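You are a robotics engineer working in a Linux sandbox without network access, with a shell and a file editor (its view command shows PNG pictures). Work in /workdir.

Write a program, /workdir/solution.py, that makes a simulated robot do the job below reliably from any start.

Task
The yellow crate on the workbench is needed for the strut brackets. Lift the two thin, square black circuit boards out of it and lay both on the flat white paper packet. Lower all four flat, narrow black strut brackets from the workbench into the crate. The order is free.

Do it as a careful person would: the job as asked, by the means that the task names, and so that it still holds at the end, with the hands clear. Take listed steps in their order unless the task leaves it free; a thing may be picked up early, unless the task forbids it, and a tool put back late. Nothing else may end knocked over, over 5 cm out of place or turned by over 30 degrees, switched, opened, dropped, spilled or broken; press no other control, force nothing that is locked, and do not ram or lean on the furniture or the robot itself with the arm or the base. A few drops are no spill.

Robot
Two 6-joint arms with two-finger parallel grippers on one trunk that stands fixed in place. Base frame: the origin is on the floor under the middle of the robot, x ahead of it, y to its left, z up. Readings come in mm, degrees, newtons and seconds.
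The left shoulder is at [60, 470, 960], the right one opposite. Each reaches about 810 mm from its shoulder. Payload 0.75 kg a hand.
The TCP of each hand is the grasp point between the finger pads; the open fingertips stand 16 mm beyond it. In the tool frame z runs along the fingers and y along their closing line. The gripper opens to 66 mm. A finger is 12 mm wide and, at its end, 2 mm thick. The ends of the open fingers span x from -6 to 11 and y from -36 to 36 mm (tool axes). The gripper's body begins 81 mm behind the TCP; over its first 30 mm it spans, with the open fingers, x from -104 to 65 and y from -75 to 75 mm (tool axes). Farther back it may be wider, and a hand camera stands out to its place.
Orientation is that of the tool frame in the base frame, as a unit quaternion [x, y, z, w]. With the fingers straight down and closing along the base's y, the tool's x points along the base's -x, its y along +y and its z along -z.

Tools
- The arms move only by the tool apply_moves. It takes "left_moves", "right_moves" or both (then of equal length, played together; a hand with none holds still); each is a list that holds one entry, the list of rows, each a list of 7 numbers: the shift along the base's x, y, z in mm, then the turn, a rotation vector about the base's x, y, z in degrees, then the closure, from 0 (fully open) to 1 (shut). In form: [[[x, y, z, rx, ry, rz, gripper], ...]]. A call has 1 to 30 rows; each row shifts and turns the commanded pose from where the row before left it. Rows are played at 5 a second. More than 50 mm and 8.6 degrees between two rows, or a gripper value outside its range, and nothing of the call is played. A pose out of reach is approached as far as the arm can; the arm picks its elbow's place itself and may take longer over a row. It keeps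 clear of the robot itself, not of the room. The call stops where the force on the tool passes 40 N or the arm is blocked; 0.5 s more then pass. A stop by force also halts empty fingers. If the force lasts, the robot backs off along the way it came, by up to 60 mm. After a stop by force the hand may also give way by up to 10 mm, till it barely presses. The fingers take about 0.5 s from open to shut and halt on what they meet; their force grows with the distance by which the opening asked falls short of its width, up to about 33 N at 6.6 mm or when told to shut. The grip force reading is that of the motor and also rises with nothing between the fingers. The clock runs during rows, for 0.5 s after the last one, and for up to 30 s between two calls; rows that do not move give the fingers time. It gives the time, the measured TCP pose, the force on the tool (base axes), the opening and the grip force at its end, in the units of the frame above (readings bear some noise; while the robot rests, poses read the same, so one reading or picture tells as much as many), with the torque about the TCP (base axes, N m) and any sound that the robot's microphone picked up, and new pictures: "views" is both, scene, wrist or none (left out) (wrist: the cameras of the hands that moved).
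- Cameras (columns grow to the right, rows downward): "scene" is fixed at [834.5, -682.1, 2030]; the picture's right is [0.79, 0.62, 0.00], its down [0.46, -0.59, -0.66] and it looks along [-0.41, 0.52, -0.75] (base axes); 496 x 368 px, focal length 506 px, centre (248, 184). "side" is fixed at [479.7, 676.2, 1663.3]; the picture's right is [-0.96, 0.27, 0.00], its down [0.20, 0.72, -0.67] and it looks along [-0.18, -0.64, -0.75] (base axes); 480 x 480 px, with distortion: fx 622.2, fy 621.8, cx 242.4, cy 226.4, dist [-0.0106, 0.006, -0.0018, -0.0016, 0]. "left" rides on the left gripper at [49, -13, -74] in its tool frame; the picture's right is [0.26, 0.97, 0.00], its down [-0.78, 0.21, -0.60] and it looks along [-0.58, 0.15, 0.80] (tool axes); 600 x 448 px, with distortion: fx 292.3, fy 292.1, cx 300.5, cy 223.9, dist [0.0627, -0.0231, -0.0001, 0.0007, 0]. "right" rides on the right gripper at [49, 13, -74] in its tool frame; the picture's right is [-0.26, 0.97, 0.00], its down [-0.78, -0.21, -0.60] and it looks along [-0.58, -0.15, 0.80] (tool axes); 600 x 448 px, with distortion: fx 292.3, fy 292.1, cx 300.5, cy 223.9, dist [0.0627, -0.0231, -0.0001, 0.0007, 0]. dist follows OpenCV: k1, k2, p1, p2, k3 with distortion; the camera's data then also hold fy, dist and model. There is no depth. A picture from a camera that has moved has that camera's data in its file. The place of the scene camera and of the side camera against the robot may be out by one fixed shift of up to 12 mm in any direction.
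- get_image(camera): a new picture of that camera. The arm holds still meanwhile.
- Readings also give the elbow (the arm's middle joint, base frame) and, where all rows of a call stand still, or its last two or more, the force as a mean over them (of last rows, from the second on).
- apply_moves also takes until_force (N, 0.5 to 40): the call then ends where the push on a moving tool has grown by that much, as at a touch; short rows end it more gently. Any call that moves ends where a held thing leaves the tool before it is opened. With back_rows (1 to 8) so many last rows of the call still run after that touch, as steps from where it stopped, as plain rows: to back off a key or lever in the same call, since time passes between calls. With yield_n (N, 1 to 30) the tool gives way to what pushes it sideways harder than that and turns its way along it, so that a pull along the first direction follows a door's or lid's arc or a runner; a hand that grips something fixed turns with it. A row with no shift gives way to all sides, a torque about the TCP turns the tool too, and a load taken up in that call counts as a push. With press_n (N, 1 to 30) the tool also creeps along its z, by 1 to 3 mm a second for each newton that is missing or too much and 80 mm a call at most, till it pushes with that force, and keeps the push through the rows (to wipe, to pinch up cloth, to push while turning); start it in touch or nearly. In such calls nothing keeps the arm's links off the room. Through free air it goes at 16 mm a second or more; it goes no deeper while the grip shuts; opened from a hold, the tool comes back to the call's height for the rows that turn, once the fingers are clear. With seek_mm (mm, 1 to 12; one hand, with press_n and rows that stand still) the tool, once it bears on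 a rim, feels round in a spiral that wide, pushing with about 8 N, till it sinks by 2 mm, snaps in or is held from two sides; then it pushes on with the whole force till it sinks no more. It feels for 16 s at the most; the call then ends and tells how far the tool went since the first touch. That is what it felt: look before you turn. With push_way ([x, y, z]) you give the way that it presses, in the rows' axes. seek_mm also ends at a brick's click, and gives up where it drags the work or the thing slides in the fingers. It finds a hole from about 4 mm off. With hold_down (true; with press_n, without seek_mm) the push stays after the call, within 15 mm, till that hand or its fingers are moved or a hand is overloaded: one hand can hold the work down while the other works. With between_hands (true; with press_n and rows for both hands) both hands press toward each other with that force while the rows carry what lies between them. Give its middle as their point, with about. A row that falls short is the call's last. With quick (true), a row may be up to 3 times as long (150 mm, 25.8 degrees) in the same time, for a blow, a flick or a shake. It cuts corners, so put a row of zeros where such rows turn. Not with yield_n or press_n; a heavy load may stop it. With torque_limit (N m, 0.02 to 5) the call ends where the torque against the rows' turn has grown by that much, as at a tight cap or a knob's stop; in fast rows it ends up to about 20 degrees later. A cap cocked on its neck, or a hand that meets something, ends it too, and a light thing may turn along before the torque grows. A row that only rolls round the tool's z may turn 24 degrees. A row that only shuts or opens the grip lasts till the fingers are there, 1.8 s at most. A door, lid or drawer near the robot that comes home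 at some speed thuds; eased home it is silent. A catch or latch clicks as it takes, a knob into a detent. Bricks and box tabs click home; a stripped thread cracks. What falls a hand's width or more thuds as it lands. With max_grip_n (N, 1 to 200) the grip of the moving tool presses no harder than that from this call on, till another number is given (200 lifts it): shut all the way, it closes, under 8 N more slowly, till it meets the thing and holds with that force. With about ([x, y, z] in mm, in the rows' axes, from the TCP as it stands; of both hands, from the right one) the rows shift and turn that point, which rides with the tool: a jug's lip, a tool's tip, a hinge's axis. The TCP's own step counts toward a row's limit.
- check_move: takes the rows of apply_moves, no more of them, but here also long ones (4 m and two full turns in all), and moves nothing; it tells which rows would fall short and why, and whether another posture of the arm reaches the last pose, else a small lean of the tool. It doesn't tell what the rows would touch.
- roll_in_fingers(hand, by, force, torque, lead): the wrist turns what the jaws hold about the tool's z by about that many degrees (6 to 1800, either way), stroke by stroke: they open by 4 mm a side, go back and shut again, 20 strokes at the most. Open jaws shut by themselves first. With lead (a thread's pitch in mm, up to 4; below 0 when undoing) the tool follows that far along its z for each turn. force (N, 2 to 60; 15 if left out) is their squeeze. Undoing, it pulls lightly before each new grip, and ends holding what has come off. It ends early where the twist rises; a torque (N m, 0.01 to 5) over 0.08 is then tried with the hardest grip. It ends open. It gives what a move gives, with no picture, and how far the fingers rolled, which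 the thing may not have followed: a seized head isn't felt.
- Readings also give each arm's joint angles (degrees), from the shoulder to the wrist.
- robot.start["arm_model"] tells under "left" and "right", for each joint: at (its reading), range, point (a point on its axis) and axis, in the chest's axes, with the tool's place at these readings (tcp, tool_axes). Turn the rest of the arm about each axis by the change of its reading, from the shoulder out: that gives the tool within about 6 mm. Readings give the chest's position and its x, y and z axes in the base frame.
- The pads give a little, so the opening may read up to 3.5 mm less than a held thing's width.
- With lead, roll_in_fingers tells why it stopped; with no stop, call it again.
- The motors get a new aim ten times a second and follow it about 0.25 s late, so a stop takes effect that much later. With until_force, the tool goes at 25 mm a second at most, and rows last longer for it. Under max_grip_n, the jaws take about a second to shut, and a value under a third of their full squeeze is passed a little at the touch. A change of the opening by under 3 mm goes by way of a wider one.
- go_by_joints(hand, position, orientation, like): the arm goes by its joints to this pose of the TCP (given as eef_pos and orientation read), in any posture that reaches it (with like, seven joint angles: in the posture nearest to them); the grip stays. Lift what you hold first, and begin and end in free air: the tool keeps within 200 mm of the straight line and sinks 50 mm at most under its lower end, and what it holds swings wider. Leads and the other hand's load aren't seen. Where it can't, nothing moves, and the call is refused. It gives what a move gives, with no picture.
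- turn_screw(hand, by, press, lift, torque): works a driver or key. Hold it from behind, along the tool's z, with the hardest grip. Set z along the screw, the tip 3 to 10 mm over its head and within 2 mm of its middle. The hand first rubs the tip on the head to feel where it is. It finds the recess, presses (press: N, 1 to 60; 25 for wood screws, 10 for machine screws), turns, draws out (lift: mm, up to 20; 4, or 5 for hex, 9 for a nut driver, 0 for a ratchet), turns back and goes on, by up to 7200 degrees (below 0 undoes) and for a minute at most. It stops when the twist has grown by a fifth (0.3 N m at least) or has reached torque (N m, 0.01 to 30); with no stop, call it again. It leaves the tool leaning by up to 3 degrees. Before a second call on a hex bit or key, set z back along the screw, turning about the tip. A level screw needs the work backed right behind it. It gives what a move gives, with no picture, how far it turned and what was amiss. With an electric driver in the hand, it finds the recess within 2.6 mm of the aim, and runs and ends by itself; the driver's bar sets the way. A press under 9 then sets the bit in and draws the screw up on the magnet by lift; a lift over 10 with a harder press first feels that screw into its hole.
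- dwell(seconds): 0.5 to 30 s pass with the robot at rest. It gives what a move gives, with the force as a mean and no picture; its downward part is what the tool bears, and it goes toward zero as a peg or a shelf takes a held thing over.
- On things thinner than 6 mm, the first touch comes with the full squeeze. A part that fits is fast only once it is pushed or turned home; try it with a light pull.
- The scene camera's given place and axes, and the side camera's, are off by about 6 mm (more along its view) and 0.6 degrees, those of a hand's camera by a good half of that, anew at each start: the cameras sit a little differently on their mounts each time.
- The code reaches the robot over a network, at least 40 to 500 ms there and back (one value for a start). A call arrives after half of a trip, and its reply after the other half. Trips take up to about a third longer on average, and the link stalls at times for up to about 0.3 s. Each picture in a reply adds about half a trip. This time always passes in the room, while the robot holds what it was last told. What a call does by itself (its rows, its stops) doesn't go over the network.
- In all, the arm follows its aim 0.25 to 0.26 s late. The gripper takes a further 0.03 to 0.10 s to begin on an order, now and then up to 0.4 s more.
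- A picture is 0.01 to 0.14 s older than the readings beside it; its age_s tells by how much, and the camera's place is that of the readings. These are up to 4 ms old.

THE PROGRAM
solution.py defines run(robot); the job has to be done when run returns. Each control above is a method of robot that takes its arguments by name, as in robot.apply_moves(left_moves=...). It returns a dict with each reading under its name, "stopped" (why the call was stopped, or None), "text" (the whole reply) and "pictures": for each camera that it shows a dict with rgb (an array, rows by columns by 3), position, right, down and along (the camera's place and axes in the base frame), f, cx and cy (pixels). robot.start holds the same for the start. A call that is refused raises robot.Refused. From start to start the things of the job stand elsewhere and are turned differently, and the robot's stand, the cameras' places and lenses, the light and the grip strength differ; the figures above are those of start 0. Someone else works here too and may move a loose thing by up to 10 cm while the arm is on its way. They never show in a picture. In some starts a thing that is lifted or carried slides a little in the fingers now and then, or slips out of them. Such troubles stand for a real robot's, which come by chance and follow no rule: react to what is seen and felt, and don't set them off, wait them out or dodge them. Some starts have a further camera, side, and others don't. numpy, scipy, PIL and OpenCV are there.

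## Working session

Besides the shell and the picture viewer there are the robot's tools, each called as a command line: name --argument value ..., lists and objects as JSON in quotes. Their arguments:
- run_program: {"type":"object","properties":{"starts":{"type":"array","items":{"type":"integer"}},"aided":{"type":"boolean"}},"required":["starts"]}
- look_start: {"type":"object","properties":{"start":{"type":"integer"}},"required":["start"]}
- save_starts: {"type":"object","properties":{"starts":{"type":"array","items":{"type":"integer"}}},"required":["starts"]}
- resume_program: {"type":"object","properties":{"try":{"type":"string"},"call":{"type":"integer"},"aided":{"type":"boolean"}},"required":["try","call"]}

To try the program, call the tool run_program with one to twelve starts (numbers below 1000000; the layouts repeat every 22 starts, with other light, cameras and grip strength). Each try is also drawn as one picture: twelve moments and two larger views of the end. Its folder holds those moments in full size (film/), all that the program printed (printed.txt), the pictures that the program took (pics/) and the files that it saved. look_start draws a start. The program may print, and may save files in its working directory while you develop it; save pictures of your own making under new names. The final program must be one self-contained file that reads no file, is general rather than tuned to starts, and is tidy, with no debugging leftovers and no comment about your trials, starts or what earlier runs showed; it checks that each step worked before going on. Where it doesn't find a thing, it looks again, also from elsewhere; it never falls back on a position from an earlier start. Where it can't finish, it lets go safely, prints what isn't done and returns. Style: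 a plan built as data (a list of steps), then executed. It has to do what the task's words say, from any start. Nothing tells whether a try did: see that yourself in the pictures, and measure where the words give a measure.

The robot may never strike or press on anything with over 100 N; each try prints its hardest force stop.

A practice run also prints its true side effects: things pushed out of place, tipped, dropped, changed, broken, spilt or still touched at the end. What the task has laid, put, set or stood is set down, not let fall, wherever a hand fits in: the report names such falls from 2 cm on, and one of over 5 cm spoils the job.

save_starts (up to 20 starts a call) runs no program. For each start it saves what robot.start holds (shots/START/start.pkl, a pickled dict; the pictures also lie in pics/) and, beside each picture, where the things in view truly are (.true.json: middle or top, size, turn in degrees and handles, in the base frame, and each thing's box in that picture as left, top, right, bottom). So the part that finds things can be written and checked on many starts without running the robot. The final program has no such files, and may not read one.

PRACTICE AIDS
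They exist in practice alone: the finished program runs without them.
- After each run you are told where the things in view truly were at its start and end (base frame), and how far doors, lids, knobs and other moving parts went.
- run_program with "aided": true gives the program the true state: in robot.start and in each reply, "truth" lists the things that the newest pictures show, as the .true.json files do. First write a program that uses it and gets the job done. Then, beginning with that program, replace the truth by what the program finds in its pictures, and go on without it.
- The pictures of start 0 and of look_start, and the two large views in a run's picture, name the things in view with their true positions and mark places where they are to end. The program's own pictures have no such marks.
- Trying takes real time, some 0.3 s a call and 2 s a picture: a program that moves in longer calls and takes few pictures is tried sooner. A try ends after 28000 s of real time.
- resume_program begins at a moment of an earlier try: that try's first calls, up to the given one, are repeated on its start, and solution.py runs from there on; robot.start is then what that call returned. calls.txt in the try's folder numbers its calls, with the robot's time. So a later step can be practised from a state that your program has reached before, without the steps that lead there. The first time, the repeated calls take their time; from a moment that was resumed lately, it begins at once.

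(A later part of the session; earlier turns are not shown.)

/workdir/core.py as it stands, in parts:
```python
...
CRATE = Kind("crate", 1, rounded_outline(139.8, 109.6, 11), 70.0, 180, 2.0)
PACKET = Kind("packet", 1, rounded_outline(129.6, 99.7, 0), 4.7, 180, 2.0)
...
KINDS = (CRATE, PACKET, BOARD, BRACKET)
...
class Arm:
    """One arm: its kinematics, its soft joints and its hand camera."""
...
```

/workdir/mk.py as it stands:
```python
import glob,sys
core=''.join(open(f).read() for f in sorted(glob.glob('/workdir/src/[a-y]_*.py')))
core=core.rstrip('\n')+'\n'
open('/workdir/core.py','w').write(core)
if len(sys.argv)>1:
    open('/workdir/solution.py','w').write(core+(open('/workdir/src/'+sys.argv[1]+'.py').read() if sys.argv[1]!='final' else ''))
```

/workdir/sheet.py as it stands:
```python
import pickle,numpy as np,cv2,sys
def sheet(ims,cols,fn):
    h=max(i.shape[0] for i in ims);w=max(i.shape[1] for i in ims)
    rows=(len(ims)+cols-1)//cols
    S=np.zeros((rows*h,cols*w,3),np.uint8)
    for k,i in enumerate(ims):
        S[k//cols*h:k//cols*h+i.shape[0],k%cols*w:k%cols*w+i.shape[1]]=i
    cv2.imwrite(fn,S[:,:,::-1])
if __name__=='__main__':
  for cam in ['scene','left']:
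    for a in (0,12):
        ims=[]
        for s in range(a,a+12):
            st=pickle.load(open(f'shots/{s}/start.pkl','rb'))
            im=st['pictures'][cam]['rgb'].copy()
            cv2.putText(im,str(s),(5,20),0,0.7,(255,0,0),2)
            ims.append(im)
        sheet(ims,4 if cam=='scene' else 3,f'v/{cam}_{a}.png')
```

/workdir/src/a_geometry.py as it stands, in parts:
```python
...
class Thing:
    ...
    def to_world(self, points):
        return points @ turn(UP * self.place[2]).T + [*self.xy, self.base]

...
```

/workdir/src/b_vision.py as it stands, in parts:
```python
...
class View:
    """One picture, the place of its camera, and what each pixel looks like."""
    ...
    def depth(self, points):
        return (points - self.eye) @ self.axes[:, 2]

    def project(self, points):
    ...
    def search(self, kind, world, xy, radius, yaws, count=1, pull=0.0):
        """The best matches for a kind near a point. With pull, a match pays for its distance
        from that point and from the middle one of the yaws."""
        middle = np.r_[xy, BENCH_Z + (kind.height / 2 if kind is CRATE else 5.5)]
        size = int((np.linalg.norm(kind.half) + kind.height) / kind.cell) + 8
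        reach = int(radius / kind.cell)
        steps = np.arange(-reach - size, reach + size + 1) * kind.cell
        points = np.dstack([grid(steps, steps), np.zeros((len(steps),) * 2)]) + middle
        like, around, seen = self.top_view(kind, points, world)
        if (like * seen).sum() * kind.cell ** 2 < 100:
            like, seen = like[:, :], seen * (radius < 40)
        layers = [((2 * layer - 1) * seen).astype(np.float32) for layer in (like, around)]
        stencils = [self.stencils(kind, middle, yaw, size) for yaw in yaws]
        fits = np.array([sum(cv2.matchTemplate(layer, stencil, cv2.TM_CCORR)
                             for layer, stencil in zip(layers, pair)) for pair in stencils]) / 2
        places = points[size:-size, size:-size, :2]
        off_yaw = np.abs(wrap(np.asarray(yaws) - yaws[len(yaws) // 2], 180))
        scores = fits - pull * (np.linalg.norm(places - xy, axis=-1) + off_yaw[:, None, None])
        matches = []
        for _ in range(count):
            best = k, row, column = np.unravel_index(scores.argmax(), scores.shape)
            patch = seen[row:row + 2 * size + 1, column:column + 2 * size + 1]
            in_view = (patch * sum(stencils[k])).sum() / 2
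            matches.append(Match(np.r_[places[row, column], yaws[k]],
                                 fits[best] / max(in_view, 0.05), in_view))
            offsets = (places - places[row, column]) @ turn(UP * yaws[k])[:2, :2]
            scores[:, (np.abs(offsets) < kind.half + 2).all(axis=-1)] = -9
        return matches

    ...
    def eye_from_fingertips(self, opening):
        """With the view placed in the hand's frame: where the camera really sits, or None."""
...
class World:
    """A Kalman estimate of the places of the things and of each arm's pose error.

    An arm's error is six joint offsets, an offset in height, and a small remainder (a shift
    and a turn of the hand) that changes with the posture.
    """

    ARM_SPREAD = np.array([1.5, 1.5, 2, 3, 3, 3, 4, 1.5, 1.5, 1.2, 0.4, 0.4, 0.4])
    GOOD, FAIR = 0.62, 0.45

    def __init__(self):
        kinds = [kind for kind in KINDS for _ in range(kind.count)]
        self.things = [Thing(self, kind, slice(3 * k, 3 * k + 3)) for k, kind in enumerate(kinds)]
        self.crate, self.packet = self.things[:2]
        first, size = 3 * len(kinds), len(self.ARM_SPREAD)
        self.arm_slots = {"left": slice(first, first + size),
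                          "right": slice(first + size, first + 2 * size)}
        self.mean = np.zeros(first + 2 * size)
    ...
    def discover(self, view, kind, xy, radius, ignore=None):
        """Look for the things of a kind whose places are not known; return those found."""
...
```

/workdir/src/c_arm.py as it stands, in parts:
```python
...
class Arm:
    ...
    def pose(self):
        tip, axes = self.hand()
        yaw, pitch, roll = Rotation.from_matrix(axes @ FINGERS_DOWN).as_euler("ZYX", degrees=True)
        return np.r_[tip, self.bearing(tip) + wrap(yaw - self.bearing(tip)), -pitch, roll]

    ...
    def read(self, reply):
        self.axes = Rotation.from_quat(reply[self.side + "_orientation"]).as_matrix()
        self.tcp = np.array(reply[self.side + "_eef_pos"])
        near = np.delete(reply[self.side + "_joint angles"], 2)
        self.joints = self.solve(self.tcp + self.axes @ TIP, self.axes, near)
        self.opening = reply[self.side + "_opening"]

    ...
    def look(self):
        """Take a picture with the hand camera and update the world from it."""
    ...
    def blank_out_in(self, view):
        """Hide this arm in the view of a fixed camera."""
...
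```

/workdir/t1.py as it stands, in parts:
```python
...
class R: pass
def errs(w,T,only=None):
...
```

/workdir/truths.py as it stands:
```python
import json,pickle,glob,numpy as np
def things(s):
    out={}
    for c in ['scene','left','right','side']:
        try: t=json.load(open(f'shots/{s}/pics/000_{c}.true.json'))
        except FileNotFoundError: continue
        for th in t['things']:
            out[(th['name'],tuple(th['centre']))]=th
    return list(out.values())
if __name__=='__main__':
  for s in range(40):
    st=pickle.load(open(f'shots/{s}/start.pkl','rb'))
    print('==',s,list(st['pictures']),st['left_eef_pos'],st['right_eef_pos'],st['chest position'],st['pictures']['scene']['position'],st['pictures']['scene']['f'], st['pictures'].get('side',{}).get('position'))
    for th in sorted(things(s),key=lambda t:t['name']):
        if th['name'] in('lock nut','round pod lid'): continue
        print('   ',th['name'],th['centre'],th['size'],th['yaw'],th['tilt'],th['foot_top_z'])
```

```bash
cd /workdir && python3 - <<'E'
import re
s=open('src/b_vision.py').read()
s=s.replace("""        if (like * seen).sum() * kind.cell ** 2 < 100:
            like, seen = like[:, :], seen * (radius < 40)
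""","")
s=s.replace("    GOOD, FAIR = 0.62, 0.45\n","    GOOD = 0.62\n")
open('src/b_vision.py','w').write(s)
E
python3 mk.py
cat > draw.py <<'E'
import numpy as np,cv2
def overlay(view,world,text=''):
    im=np.clip(view.rgb,0,255).astype(np.uint8).copy()
    im[view.free<0.5]=(im[view.free<0.5]*0.7+np.array([0,0,60])).astype(np.uint8)
    for k,t in enumerate(world.things):
        if not t.known: continue
        P=t.to_world(t.kind.corners)
        if view.depth(P).min()<5: continue
        px=view.project(P)
        n=len(px)//2
        col=(0,255,0) if t.in_sight else (255,0,0)
        for part in ((px[:n],px[n:]) if t.kind.name=='crate' else (px[n:],)):
            cv2.polylines(im,[(np.clip(part,-3000,3000)*16).astype(np.int32)],True,col,1,cv2.LINE_AA,4)
        c=np.clip(px.mean(0),-3000,3000)
        cv2.putText(im,str(k),(int(c[0]),int(c[1])),0,0.4,(255,0,255),1)
    cv2.putText(im,text,(5,440),0,0.6,(255,255,0),2)
    return im
E
cat > t2.py <<'E'
import pickle,time,sys
from t1 import *
from draw import overlay
from sheet import sheet
for s in sys.argv[1:]:
    L=pickle.load(open(f'runs/004_start{s}/log.pkl','rb'))
    st=L[0]['r'];r=R();r.start=st;T=things(int(s))
    w=World();arms=[Arm(r,h,w) for h in('left','right')]
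    v=View(st['pictures']['scene'])
    for a in arms: a.blank_out_in(v)
    w.discover(v,CRATE,np.array([450,0]),600)
    for k in KINDS[1:]: w.discover(v,k,w.crate.xy,400 if k is PACKET else 280)
    print('scene',errs(w,T))
    a=arms[1];ims=[]
    for e in L[1:15]:
        a.read(e['r']);r.get_image=lambda camera:e['r']
        t0=time.time();v=a.look()
        print(e['tag'].ljust(5),errs(w,T),''.join('01'[t.in_sight] for t in w.things),a.eye if a.eye_checked else 'no','%.1fs'%(time.time()-t0))
        ims.append(overlay(v,w,e['tag']))
    print(w.mean[a.slot],np.sqrt(np.diag(w.spread))[a.slot])
    sheet(ims[:12],3,f'v/t2_{s}.png')
E
python3 t2.py 1 4 15
```

```text
scene -1,8,5      1,10,-2     -2,7,0      -           1,11,2      0,11,-0     0,10,-2     -          
a     -           2,8,2       -           -           2,3,2       3,5,2       1,5,2       4,4,1       01001111 [ 41.   10.3 -88.3] 2.4s
b     -1,3,1      0,4,1       -2,3,1      -1,2,1      0,2,1       2,3,1       0,3,1       1,2,1       11111111 [ 41.   10.3 -88.3] 0.8s
c     -0,3,1      1,5,1       -1,3,1      -0,2,1      1,3,0       2,4,1       0,3,1       2,2,1       11110010 [ 41.   10.3 -88.3] 0.4s
d     0,3,1       -1,6,0      -0,3,1      -0,2,1      1,3,1       2,4,1       0,3,1       2,2,1       11110000 [ 41.   10.3 -88.3] 0.3s
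e     -1,3,1      0,5,1       -1,3,1      -1,2,1      1,3,1       2,4,1       0,4,1       2,2,1       11110010 [ 41.   10.3 -88.3] 0.4s
f     -1,5,1      1,5,1       -1,3,1      -1,2,1      1,3,1       2,4,1       0,4,1       2,3,1       11101111 [ 41.   10.3 -88.3] 0.4s
g     -1,5,1      2,6,1       -1,3,2      -0,3,1      1,4,1       3,5,1       1,5,1       2,4,1       01001111 [ 41.   10.3 -88.3] 0.4s
h     1,9,4       2,6,1       -1,3,2      -0,3,1      1,4,1       3,5,1       1,5,1       3,4,1       11001111 [ 41.   10.3 -88.3] 0.4s
h2    1,10,4      1,6,1       -1,3,2      -1,2,1      0,3,1       2,5,1       0,4,1       2,3,1       11001111 [ 41.   10.3 -88.3] 0.4s
h3    1,10,4      1,6,1       -2,3,2      -1,2,1      0,3,1       1,5,1       -0,4,1      1,4,1       00001101 [ 41.   10.3 -88.3] 0.3s
i     1,10,4      1,6,1       -1,3,2      -1,2,1      0,3,1       1,4,1       -1,4,1      1,3,0       00001111 [ 41.   10.3 -88.3] 0.3s
j     1,10,4      1,6,1       -1,3,2      -1,2,1      0,3,1       2,4,1       0,4,1       1,4,0       01000110 [ 41.   10.3 -88.3] 0.3s
k     2,10,4      1,5,0       -1,3,1      -1,2,1      0,3,1       2,4,1       0,4,1       1,4,0       01000000 [ 41.   10.3 -88.3] 0.3s
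l     1,7,1       1,6,0       -1,3,1      -1,3,1      1,4,1       1,5,1       0,5,1       1,4,0       11001111 [ 41.   10.3 -88.3] 0.4s
[ 0.  -0.4  0.3  1.3 -1.2  1.8 -0.1 -0.  -0.3  0.   0.  -0.4 -0.1] [0.6 0.4 0.6 0.2 0.5 0.4 2.4 1.1 1.2 1.  0.3 0.2 0.3]
scene -12,14,0    -10,8,-2    -14,15,0    -16,16,0    -11,10,-2   -11,10,-0   -12,10,2    -12,10,-4  
a     9,9,-1      3,1,-3      -           8,9,-2      3,4,-2      1,4,-3      2,5,-3      -0,6,-3     11011111 [ 48.   12.7 -91.4] 1.8s
b     4,4,0       2,2,-1      2,3,0       3,3,-0      2,3,-0      2,3,-0      2,3,-0      1,3,-1      11111111 [ 48.   12.7 -91.4] 0.6s
c     1,2,0       -1,2,-1     0,1,0       1,1,0       1,2,0       1,2,0       1,1,-0      1,1,0       11110011 [ 48.   12.7 -91.4] 0.4s
d     1,1,0       -2,2,-1     0,1,0       1,0,0       0,2,0       1,1,0       0,1,-0      -           10110010 [ 48.   12.7 -91.4] 0.8s
e     -1,1,-0     -2,-1,-1    -2,-0,0     -1,-1,-0    -2,-0,0     -1,-0,-0    -1,0,175    -           11111010 [ 48.   12.7 -91.4] 0.8s
f     -1,1,-0     -2,-1,-0    -1,-1,0     -1,-1,-0    -2,-1,0     -2,-0,-0    -2,-1,-0    -2,-0,-1    11101111 [ 48.   12.7 -91.4] 0.8s
g     -1,3,2      -1,-2,-1    -1,-1,0     -1,-1,-0    -2,-1,0     -1,-1,-0    -2,-1,-1    -2,-1,-1    11001111 [ 48.   12.7 -91.4] 0.4s
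h     -0,4,3      -2,-2,-1    -1,-1,0     -1,-1,-0    -2,-1,-0    -2,-1,-0    -2,-1,-1    -2,-1,-1    11001111 [ 48.   12.7 -91.4] 0.4s
h2    -0,5,3      -3,-3,-1    -2,-2,0     -2,-2,-0    -3,-2,-0    -3,-2,-1    -3,-2,-1    -3,-2,-1    11001111 [ 48.   12.7 -91.4] 0.4s
h3    -1,5,3      -3,-3,-1    -2,-2,0     -2,-2,-0    -4,-2,-0    -3,-2,-1    -4,-3,-1    -4,-1,-1    00000011 [ 48.   12.7 -91.4] 0.3s
i     -1,5,3      -4,-4,-1    -3,-2,0     -2,-2,-0    -4,-3,-0    -7,0,-1     -4,-3,-1    -4,-2,-1    00001111 [ 48.   12.7 -91.4] 0.4s
j     -1,5,3      -4,-4,-1    -3,-2,0     -2,-2,-0    -4,-3,-0    -4,-2,-1    -4,-3,-1    -3,-3,-1    01001110 [ 48.   12.7 -91.4] 0.4s
k     -1,4,3      -4,-5,-1    -3,-3,-0    -2,-2,-0    -4,-3,-0    -4,-3,-1    -4,-3,-1    -4,-3,-1    01000000 [ 48.   12.7 -91.4] 0.3s
l     -1,1,1      -4,-4,-1    -3,-3,-0    -3,-2,-1    -4,-3,-1    -4,-3,-1    -5,-3,-1    -5,-2,-1    11001111 [ 48.   12.7 -91.4] 0.4s
[-1.9  0.  -0.3  3.2  2.8 -2.2 -1.1 -0.1 -0.3 -0.5 -0.1 -0.2 -0.1] [0.6 0.4 0.6 0.2 0.5 0.4 2.3 1.1 1.2 1.  0.3 0.2 0.3]
scene 14,16,0     -           13,17,0     -           11,13,-0    10,13,-2    10,12,-4    10,12,2    
a     6,-9,-4     -           -           -           3,21,2      12,-12,1    12,-11,1    10,-12,1    10001111 [ 47.8  12.5 -88.8] 1.9s
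b     5,-14,-2    -           4,-16,-2    4,-14,-2    -6,12,1     -1,-21,-1   1,-22,-0    0,-18,-2    10111111 [ 47.8  12.5 -88.8] 0.7s
c     5,-11,-2    -           4,-13,-1    4,-11,-1    -7,16,1     -1,-17,-1   1,-18,-0    0,-15,-2    10111100 [ 47.8  12.5 -88.8] 0.6s
d     5,-11,-2    -           4,-12,-2    4,-11,-2    -7,17,1     -2,-15,-1   0,-17,-0    0,-14,-2    10110100 [ 47.8  12.5 -88.8] 0.5s
e     4,-10,-2    -           3,-11,-2    4,-10,-2    -1,-14,-1   -2,-13,-1   2,-14,-0    1,-12,-1    10111000 [ 47.8  12.5 -88.8] 0.5s
f     4,-8,-2     -           4,-11,-1    4,-9,-1     1,-12,-1    -0,-12,-1   1,-13,-1    1,-11,-2    10111111 [ 47.8  12.5 -88.8] 0.6s
g     5,-6,-1     -           5,-10,-1    5,-8,-1     2,-11,-1    0,-10,-2    1,-11,-1    1,-10,-1    10001111 [ 47.8  12.5 -88.8] 0.6s
h     5,-5,-1     -           5,-10,-1    5,-8,-1     2,-10,-1    1,-9,-2     2,-10,-1    2,-9,-1     00001111 [ 47.8  12.5 -88.8] 0.5s
h2    8,-1,1      -           6,-8,-1     7,-7,-1     3,-8,-1     2,-8,-2     3,-9,-1     3,-7,-1     10001111 [ 47.8  12.5 -88.8] 0.5s
h3    8,-1,1      -           6,-8,-1     7,-7,-1     3,-8,-1     2,-8,-1     3,-9,-1     2,-8,-2     00000101 [ 47.8  12.5 -88.8] 0.4s
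i     8,-1,1      -           6,-8,-1     7,-6,-1     3,-8,-1     2,-8,-1     3,-8,-1     3,-7,-2     00001111 [ 47.8  12.5 -88.8] 0.5s
j     8,-0,1      4,-8,-1     6,-7,-0     7,-6,-1     4,-6,-1     3,-7,-1     4,-6,-1     4,-6,-1     01001010 [ 47.8  12.5 -88.8] 0.5s
k     8,-0,1      4,-7,-1     6,-7,-0     7,-6,-1     4,-6,-1     3,-6,-1     4,-6,-1     4,-6,-1     01000000 [ 47.8  12.5 -88.8] 0.3s
l     8,-2,-0     5,-7,-0     7,-7,-0     7,-5,-1     5,-5,-1     4,-6,-1     5,-6,-1     4,-5,-1     11001111 [ 47.8  12.5 -88.8] 0.4s
[-1.9 -0.4  0.7  3.3 -0.7  0.5  2.4 -0.7 -0.1  0.3  0.2 -0.3 -0. ] [0.7 0.4 0.6 0.2 0.5 0.4 2.3 1.1 1.2 1.  0.3 0.2 0.3]
```

View /workdir/v/t2_1.png

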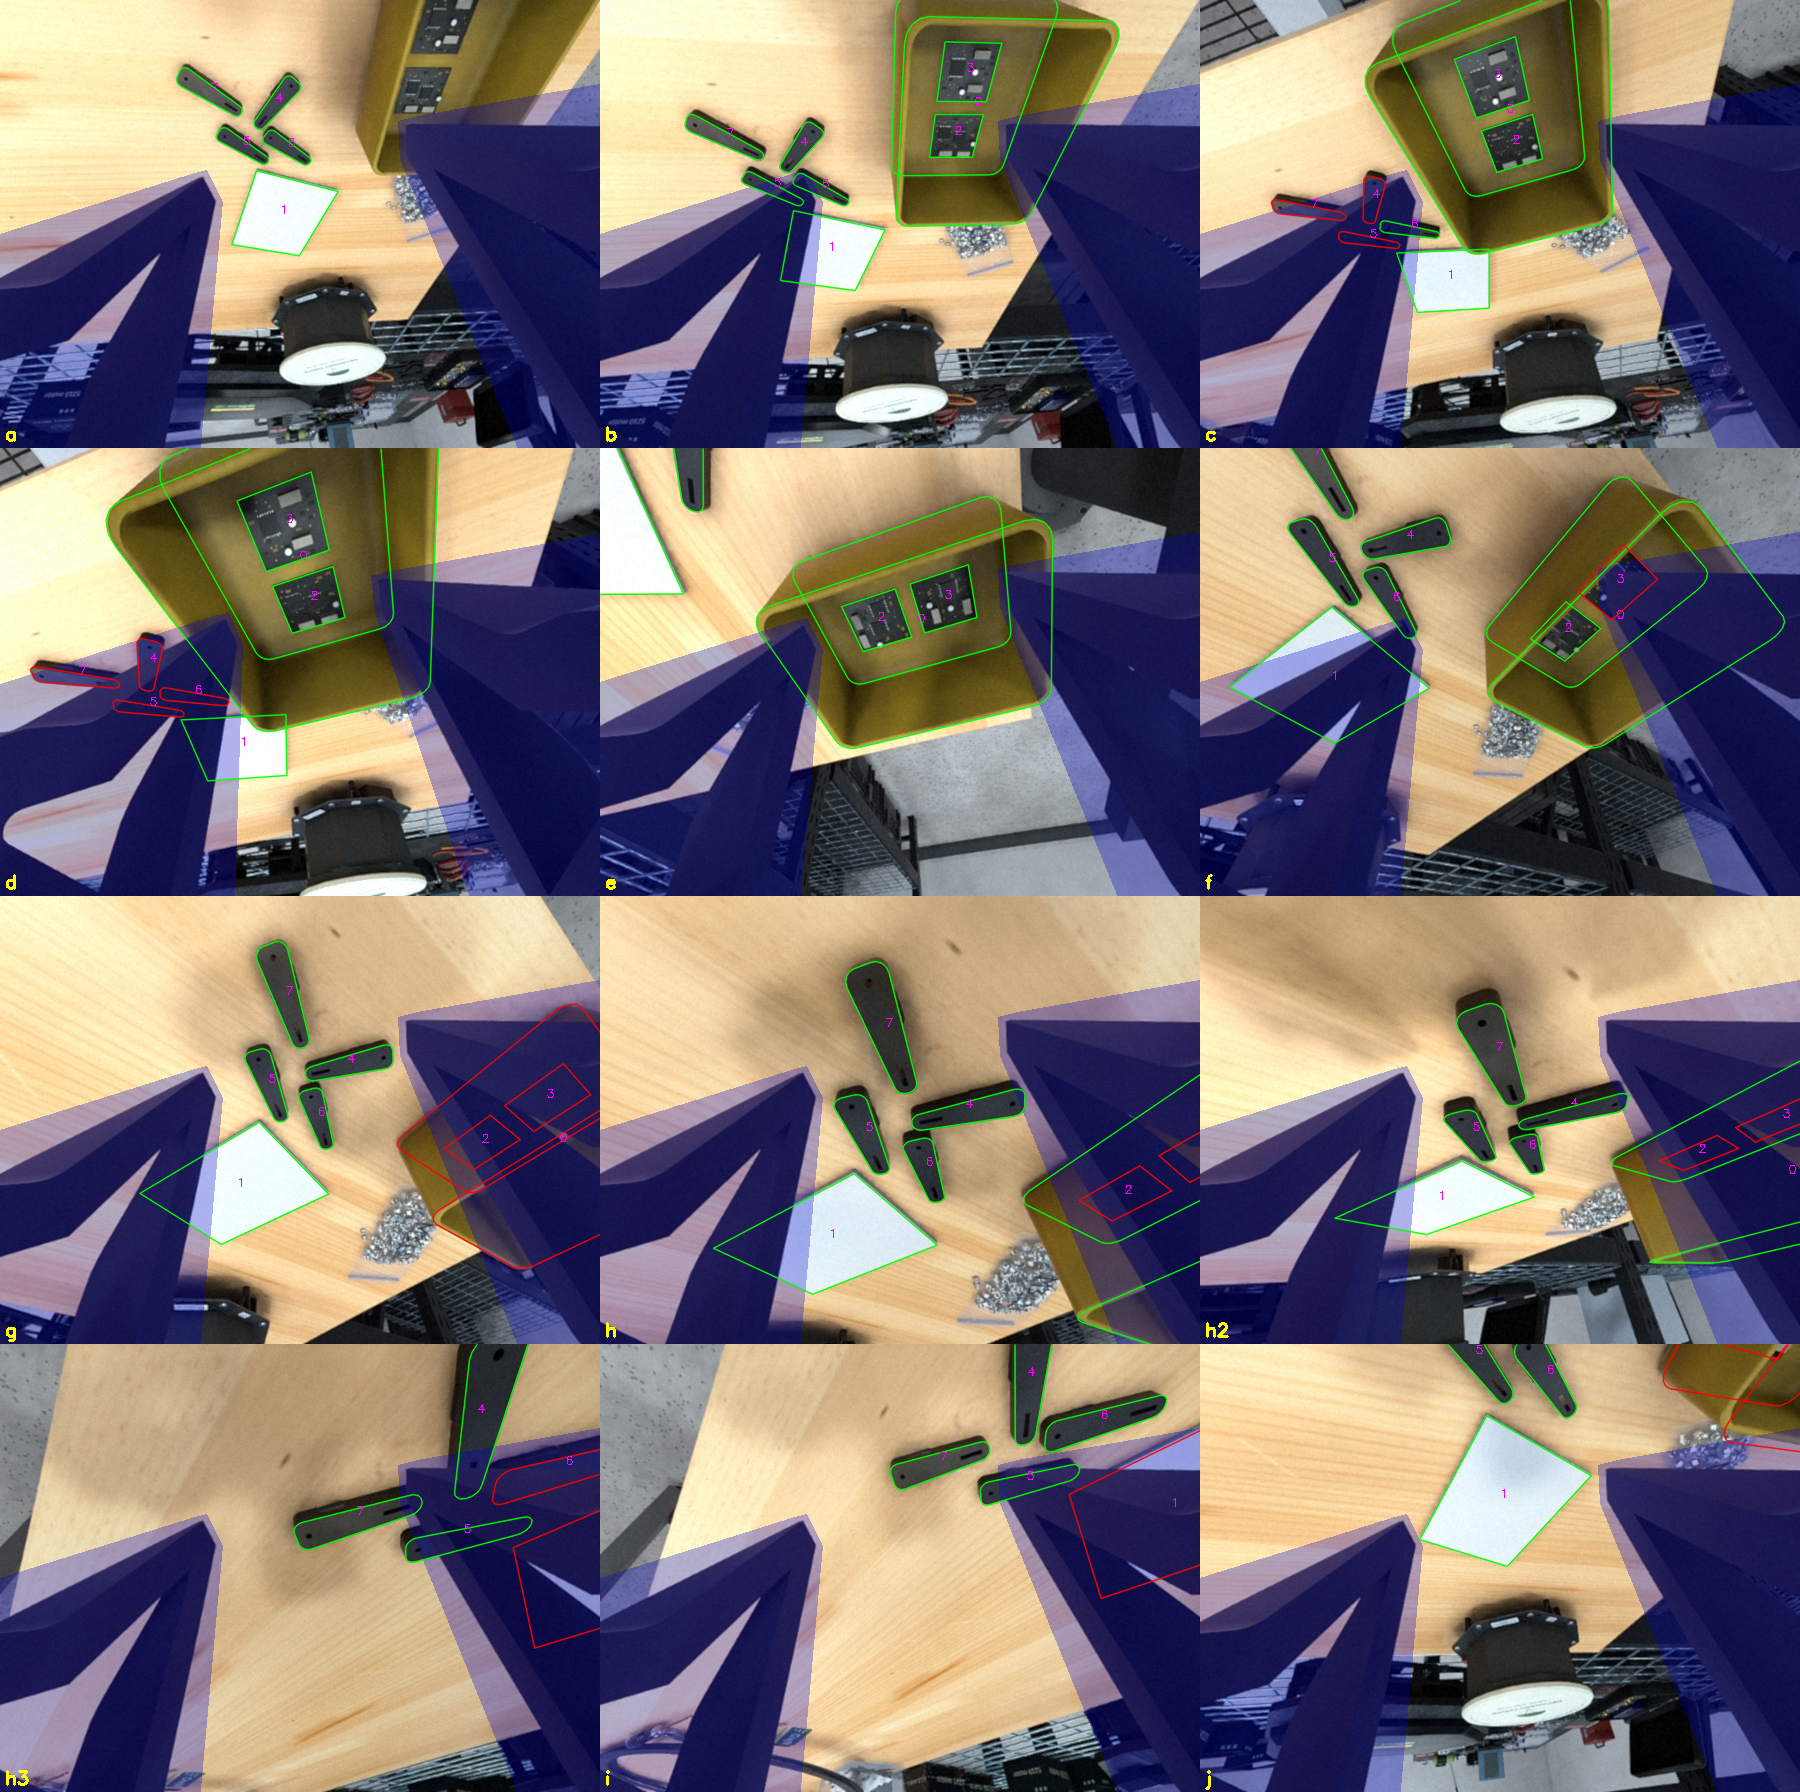

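View /workdir/v/t2_15.png

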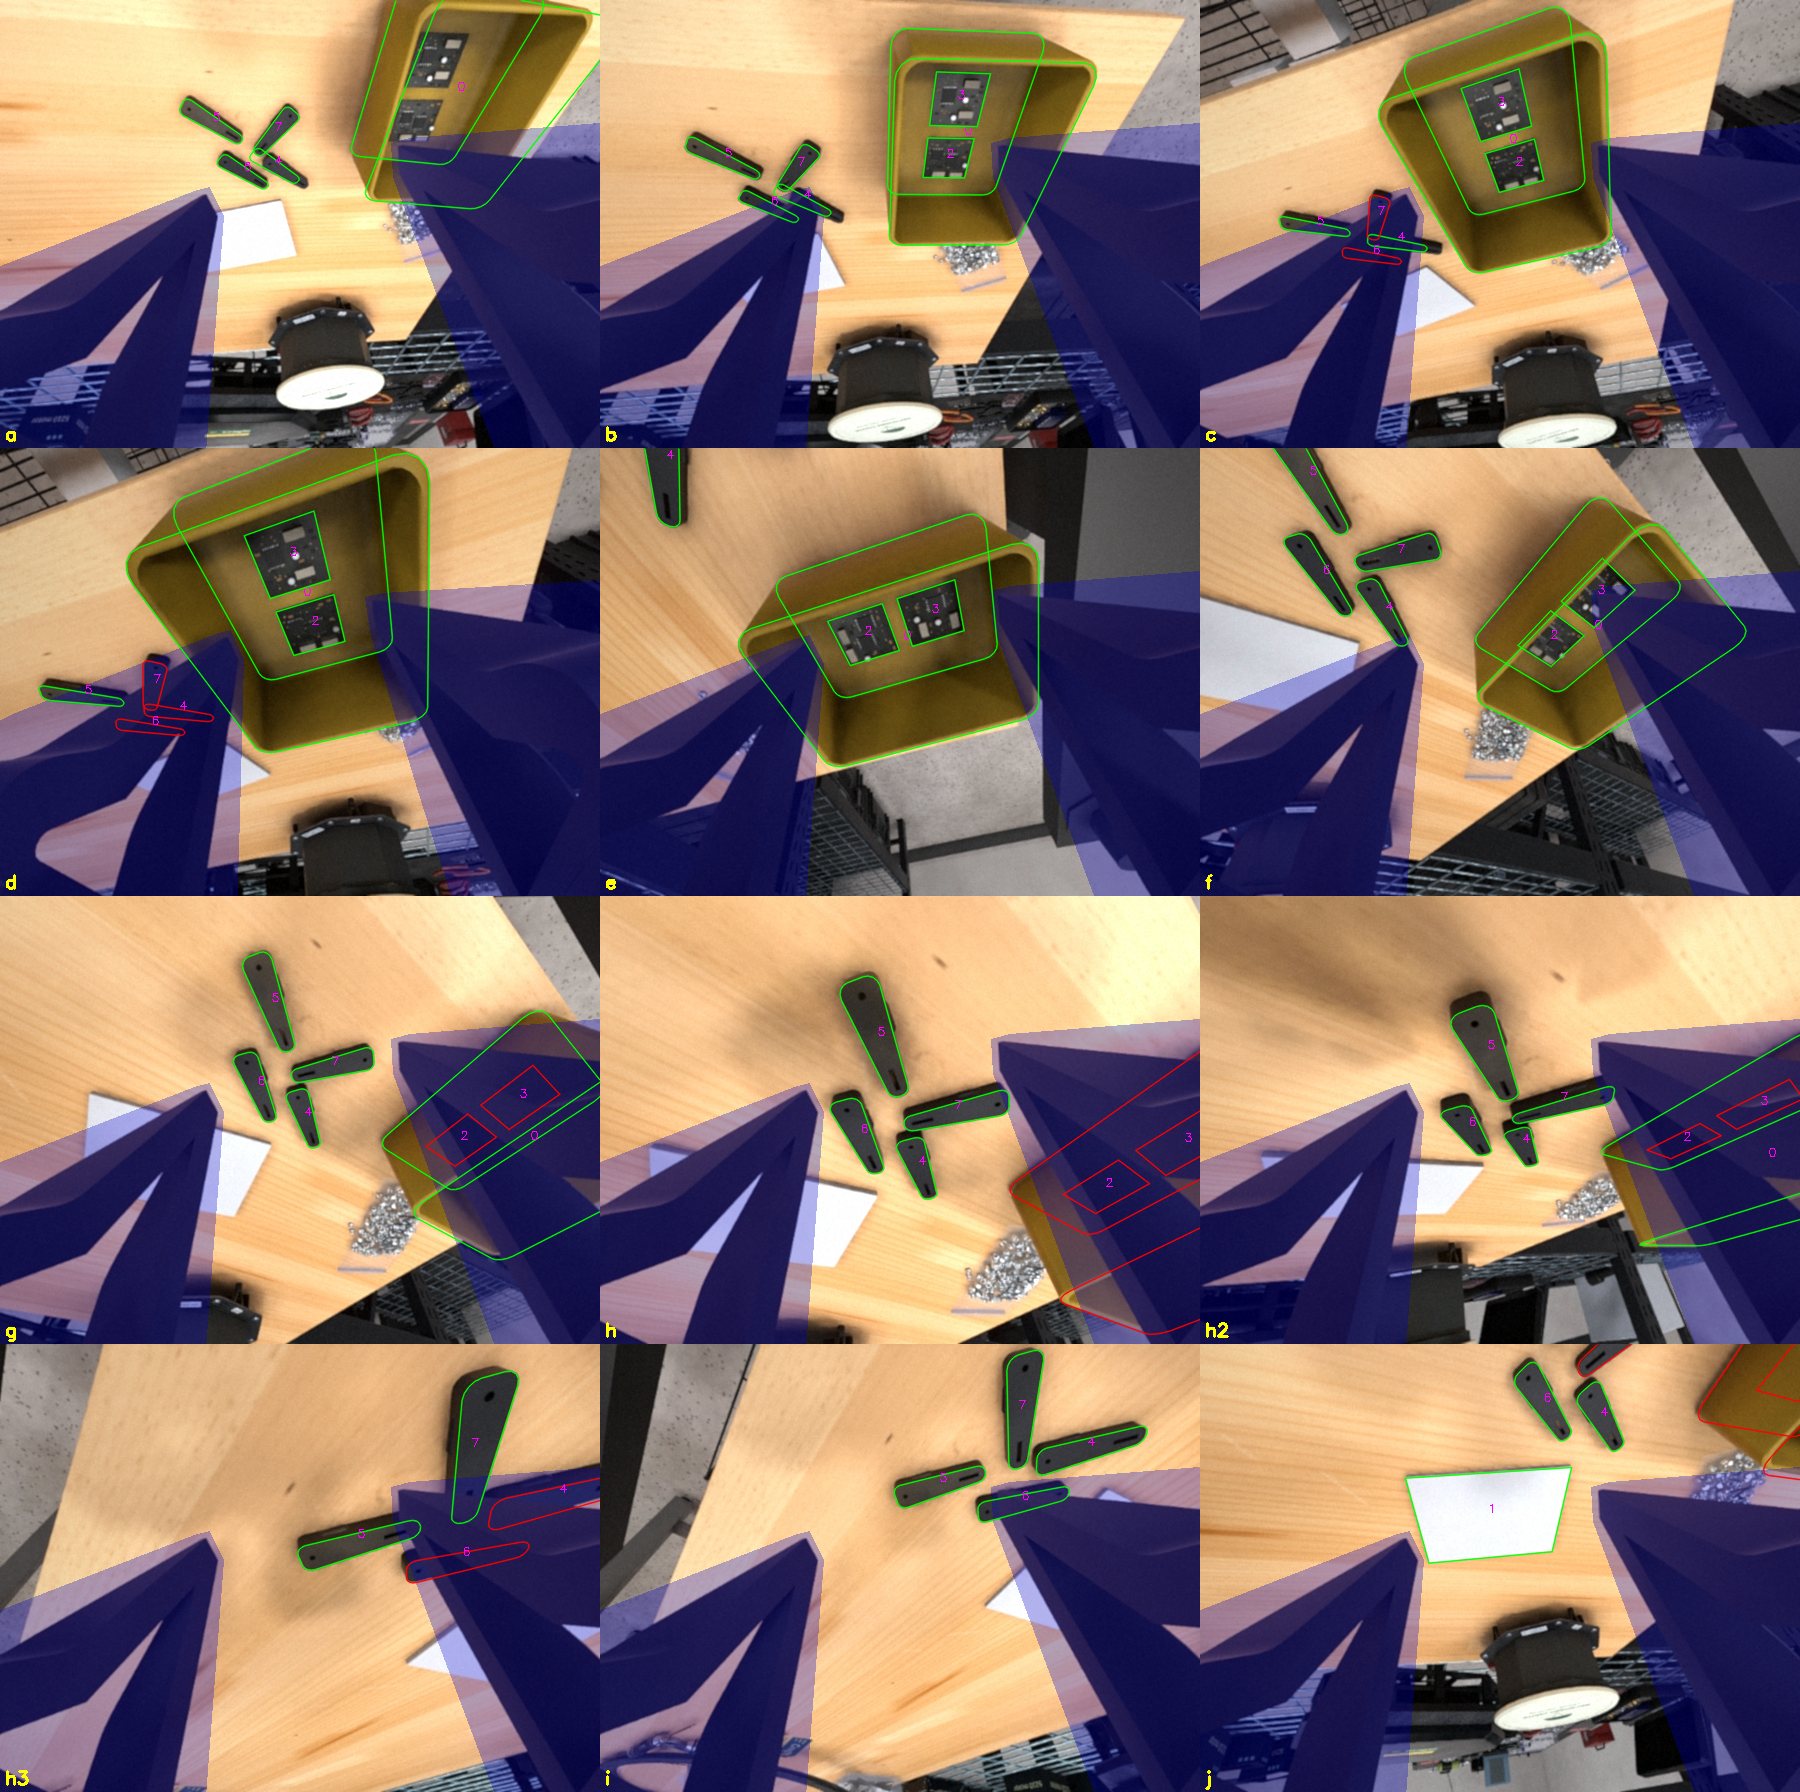

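```bash
cd /workdir && cat > t3.py <<'E'
from t1 import *
for s in ('1','4','15'):
    L=pickle.load(open(f'runs/004_start{s}/log.pkl','rb'))
    st=L[0]['r'];r=R();r.start=st
    w=World();a=Arm(r,'right',w);out=[]
    for e in L[0:15]:
        a.read(e['r']);v=View(e['r']['pictures']['right']);v.eye,v.axes=a.eye,a.eye_axes
        x=v.eye_from_fingertips(a.opening);out.append(e['tag']+':'+('-' if x is None else '%.1f,%.1f,%.1f'%tuple(x)))
    print(a.eye,' '.join(out))
for s in range(40):
    st=pickle.load(open(f'shots/{s}/start.pkl','rb'));r=R();r.start=st;w=World()
    T=things(s);g=lambda n:[t for t in T if t['name']==n][0]['centre'][:2] if any(t['name']==n for t in T) else None
    print(s,*[Arm(r,h,w).pose.round().astype(int) for h in('left','right')],g('yellow crate'),g('white packet'),g('parachute pod'))
E
python3 t3.py
```

```text
[ 44.9  12.8 -90.4] start:41.1,10.3,-88.4 a:41.0,10.3,-88.3 b:41.1,10.3,-88.3 c:- d:- e:- f:- g:41.1,10.3,-88.3 h:41.0,10.2,-88.3 h2:41.0,10.2,-88.3 h3:- i:- j:41.0,10.2,-88.3 k:41.1,10.2,-88.3 l:41.1,10.3,-88.3
[ 46.2  13.3 -90.1] start:- a:48.0,12.7,-91.4 b:48.1,12.7,-91.2 c:- d:- e:- f:48.0,12.7,-91.3 g:- h:- h2:- h3:- i:- j:48.0,12.7,-91.2 k:- l:48.0,12.7,-91.3
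[ 46.5  12.5 -90.6] start:- a:47.8,12.5,-88.8 b:47.8,12.5,-89.0 c:- d:- e:- f:- g:47.8,12.4,-88.8 h:47.8,12.4,-88.7 h2:47.8,12.4,-88.7 h3:- i:- j:47.8,12.4,-88.8 k:47.8,12.4,-88.8 l:47.8,12.4,-88.8
0 [ 297  292 1142    0    0    0] [ 298 -471 1142    0    0    0] [289.0, 190.0] [522.0, 255.0] [616.0, 449.0]
1 [ 298  470 1163    0    0    0] [ 278 -216 1166    0    0    0] [439.0, -70.0] [627.0, -196.0] None
2 [ 298  470 1142    0    0    0] [ 266 -230 1142    0    0    0] [389.0, -20.0] [566.0, -156.0] None
3 [ 298  469 1159    0    0    0] [ 271 -225 1162    0    0    0] [389.0, -20.0] [588.0, -145.0] None
4 [ 297  470 1142    0    0    0] [ 277 -217 1166    0    0    0] [389.0, -70.0] [565.0, -202.0] None
5 [ 298  470 1157    0    0    0] [ 269 -227 1162    0    0    0] [389.0, -20.0] [563.0, -225.0] None
6 [ 297  471 1142    0    0    0] [ 313 -276 1142    0    0    0] [389.0, -20.0] [587.0, -134.0] None
7 [ 298  470 1142    0    0    0] [ 290 -200 1141    0    0    0] [389.0, -20.0] [580.0, -156.0] None
8 [ 297  470 1142    0    0    0] [ 257 -130 1141    0    0   -1] [439.0, 30.0] [635.0, -160.0] None
9 [ 297  470 1142    0    0    0] [ 264 -232 1141    0    0    0] [389.0, -20.0] [575.0, -228.0] None
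10 [ 298  470 1143    0    0    0] [ 309 -279 1141    0    0    0] [389.0, -20.0] [569.0, -250.0] None
11 [ 277   75 1140    0    0    0] [ 268 -229 1142    0    0    0] [389.0, -20.0] [570.0, -138.0] None
12 [ 298  470 1142    0    0    0] [ 296 -190 1141    0    0    0] [439.0, -20.0] [627.0, -188.0] None
13 [ 298  470 1142    0    0    0] [ 308 -281 1142    0    0    0] [389.0, -20.0] [580.0, -245.0] None
14 [ 297  470 1143    0    0    0] [ 297 -189 1141    0    0    0] [389.0, -20.0] [586.0, -168.0] None
15 [ 297  470 1142    0    0    0] [ 270 -318 1142    0    0    0] [339.0, -70.0] [523.0, -247.0] None
16 [ 298  470 1142    0    0    0] [ 309 -279 1142    0    0    0] [389.0, -70.0] [583.0, -278.0] None
17 [ 298  470 1142    0    0    0] [ 270 -227 1142    0    0    0] [389.0, -20.0] [581.0, -148.0] None
18 [ 298  470 1143    0    0    0] [ 265 -232 1167    0    0   -1] [389.0, -20.0] [580.0, -139.0] None
19 [ 297  470 1142    0    0    0] [ 303 -178 1141    0    0    0] [439.0, -20.0] [601.0, -222.0] None
20 [ 297  470 1142    0    0    0] [ 265 -232 1142    0    0    0] [389.0, -20.0] [553.0, -129.0] None
21 [ 298  470 1163    0    0    0] [ 290 -300 1166    0    0    0] [439.0, -70.0] [639.0, -284.0] None
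22 [ 333  428 1142    0    0    0] [ 298 -470 1142    0    0    0] [289.0, 190.0] [522.0, 255.0] [616.0, 449.0]
23 [ 298  470 1142    0    0    0] [ 310 -278 1142    0    0    0] [439.0, -70.0] [627.0, -196.0] None
24 [ 297  470 1141    0    0    0] [ 299 -186 1141    0    0    0] [389.0, -20.0] [566.0, -156.0] None
25 [ 297  470 1142    0    0    0] [ 267 -231 1141    0    0    0] [389.0, -20.0] [588.0, -145.0] None
26 [ 297  471 1142    0    0    0] [ 295 -294 1142    0    0    0] [389.0, -70.0] [565.0, -202.0] None
27 [ 298  470 1142    0    0    0] [ 303 -285 1142    0    0    0] [389.0, -20.0] [563.0, -225.0] None
28 [ 298  471 1162    0    0    0] [ 298 -187 1164    0    0    0] [389.0, -20.0] [587.0, -134.0] None
29 [ 298  470 1142    0    0    0] [ 274 -221 1141    0    0    0] [389.0, -20.0] [580.0, -156.0] None
30 [ 297  470 1142    0    0    0] [ 258 -127 1141    0    0    0] [439.0, 30.0] [635.0, -160.0] None
31 [ 297  470 1142    0    0    0] [ 310 -278 1142    0    0    0] [389.0, -20.0] [575.0, -228.0] None
32 [ 298  470 1143    0    0    0] [ 275 -220 1141    0    0    0] [389.0, -20.0] [569.0, -250.0] None
33 [ 298  470 1142    0    0    0] [ 281 -212 1141    0    0    0] [389.0, -20.0] [570.0, -138.0] None
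34 [ 298  470 1142    0    0    0] [ 280 -214 1141    0    0    0] [439.0, -20.0] [627.0, -188.0] None
35 [ 298  470 1142    0    0    0] [ 285 -207 1142    0    0    0] [389.0, -20.0] [580.0, -245.0] None
36 [ 297  470 1142    0    0    0] [ 308 -280 1142    0    0    0] [389.0, -20.0] [586.0, -168.0] None
37 [ 297  470 1142    0    0    0] [ 284 -305 1142    0    0    0] [339.0, -70.0] [523.0, -247.0] None
38 [ 297  470 1142    0    0    0] [ 283 -306 1142    0    0    0] [389.0, -70.0] [583.0, -278.0] None
39 [ 279   73 1139    0    0    0] [ 278 -217 1142    0    0    0] [389.0, -20.0] [581.0, -148.0] None
```

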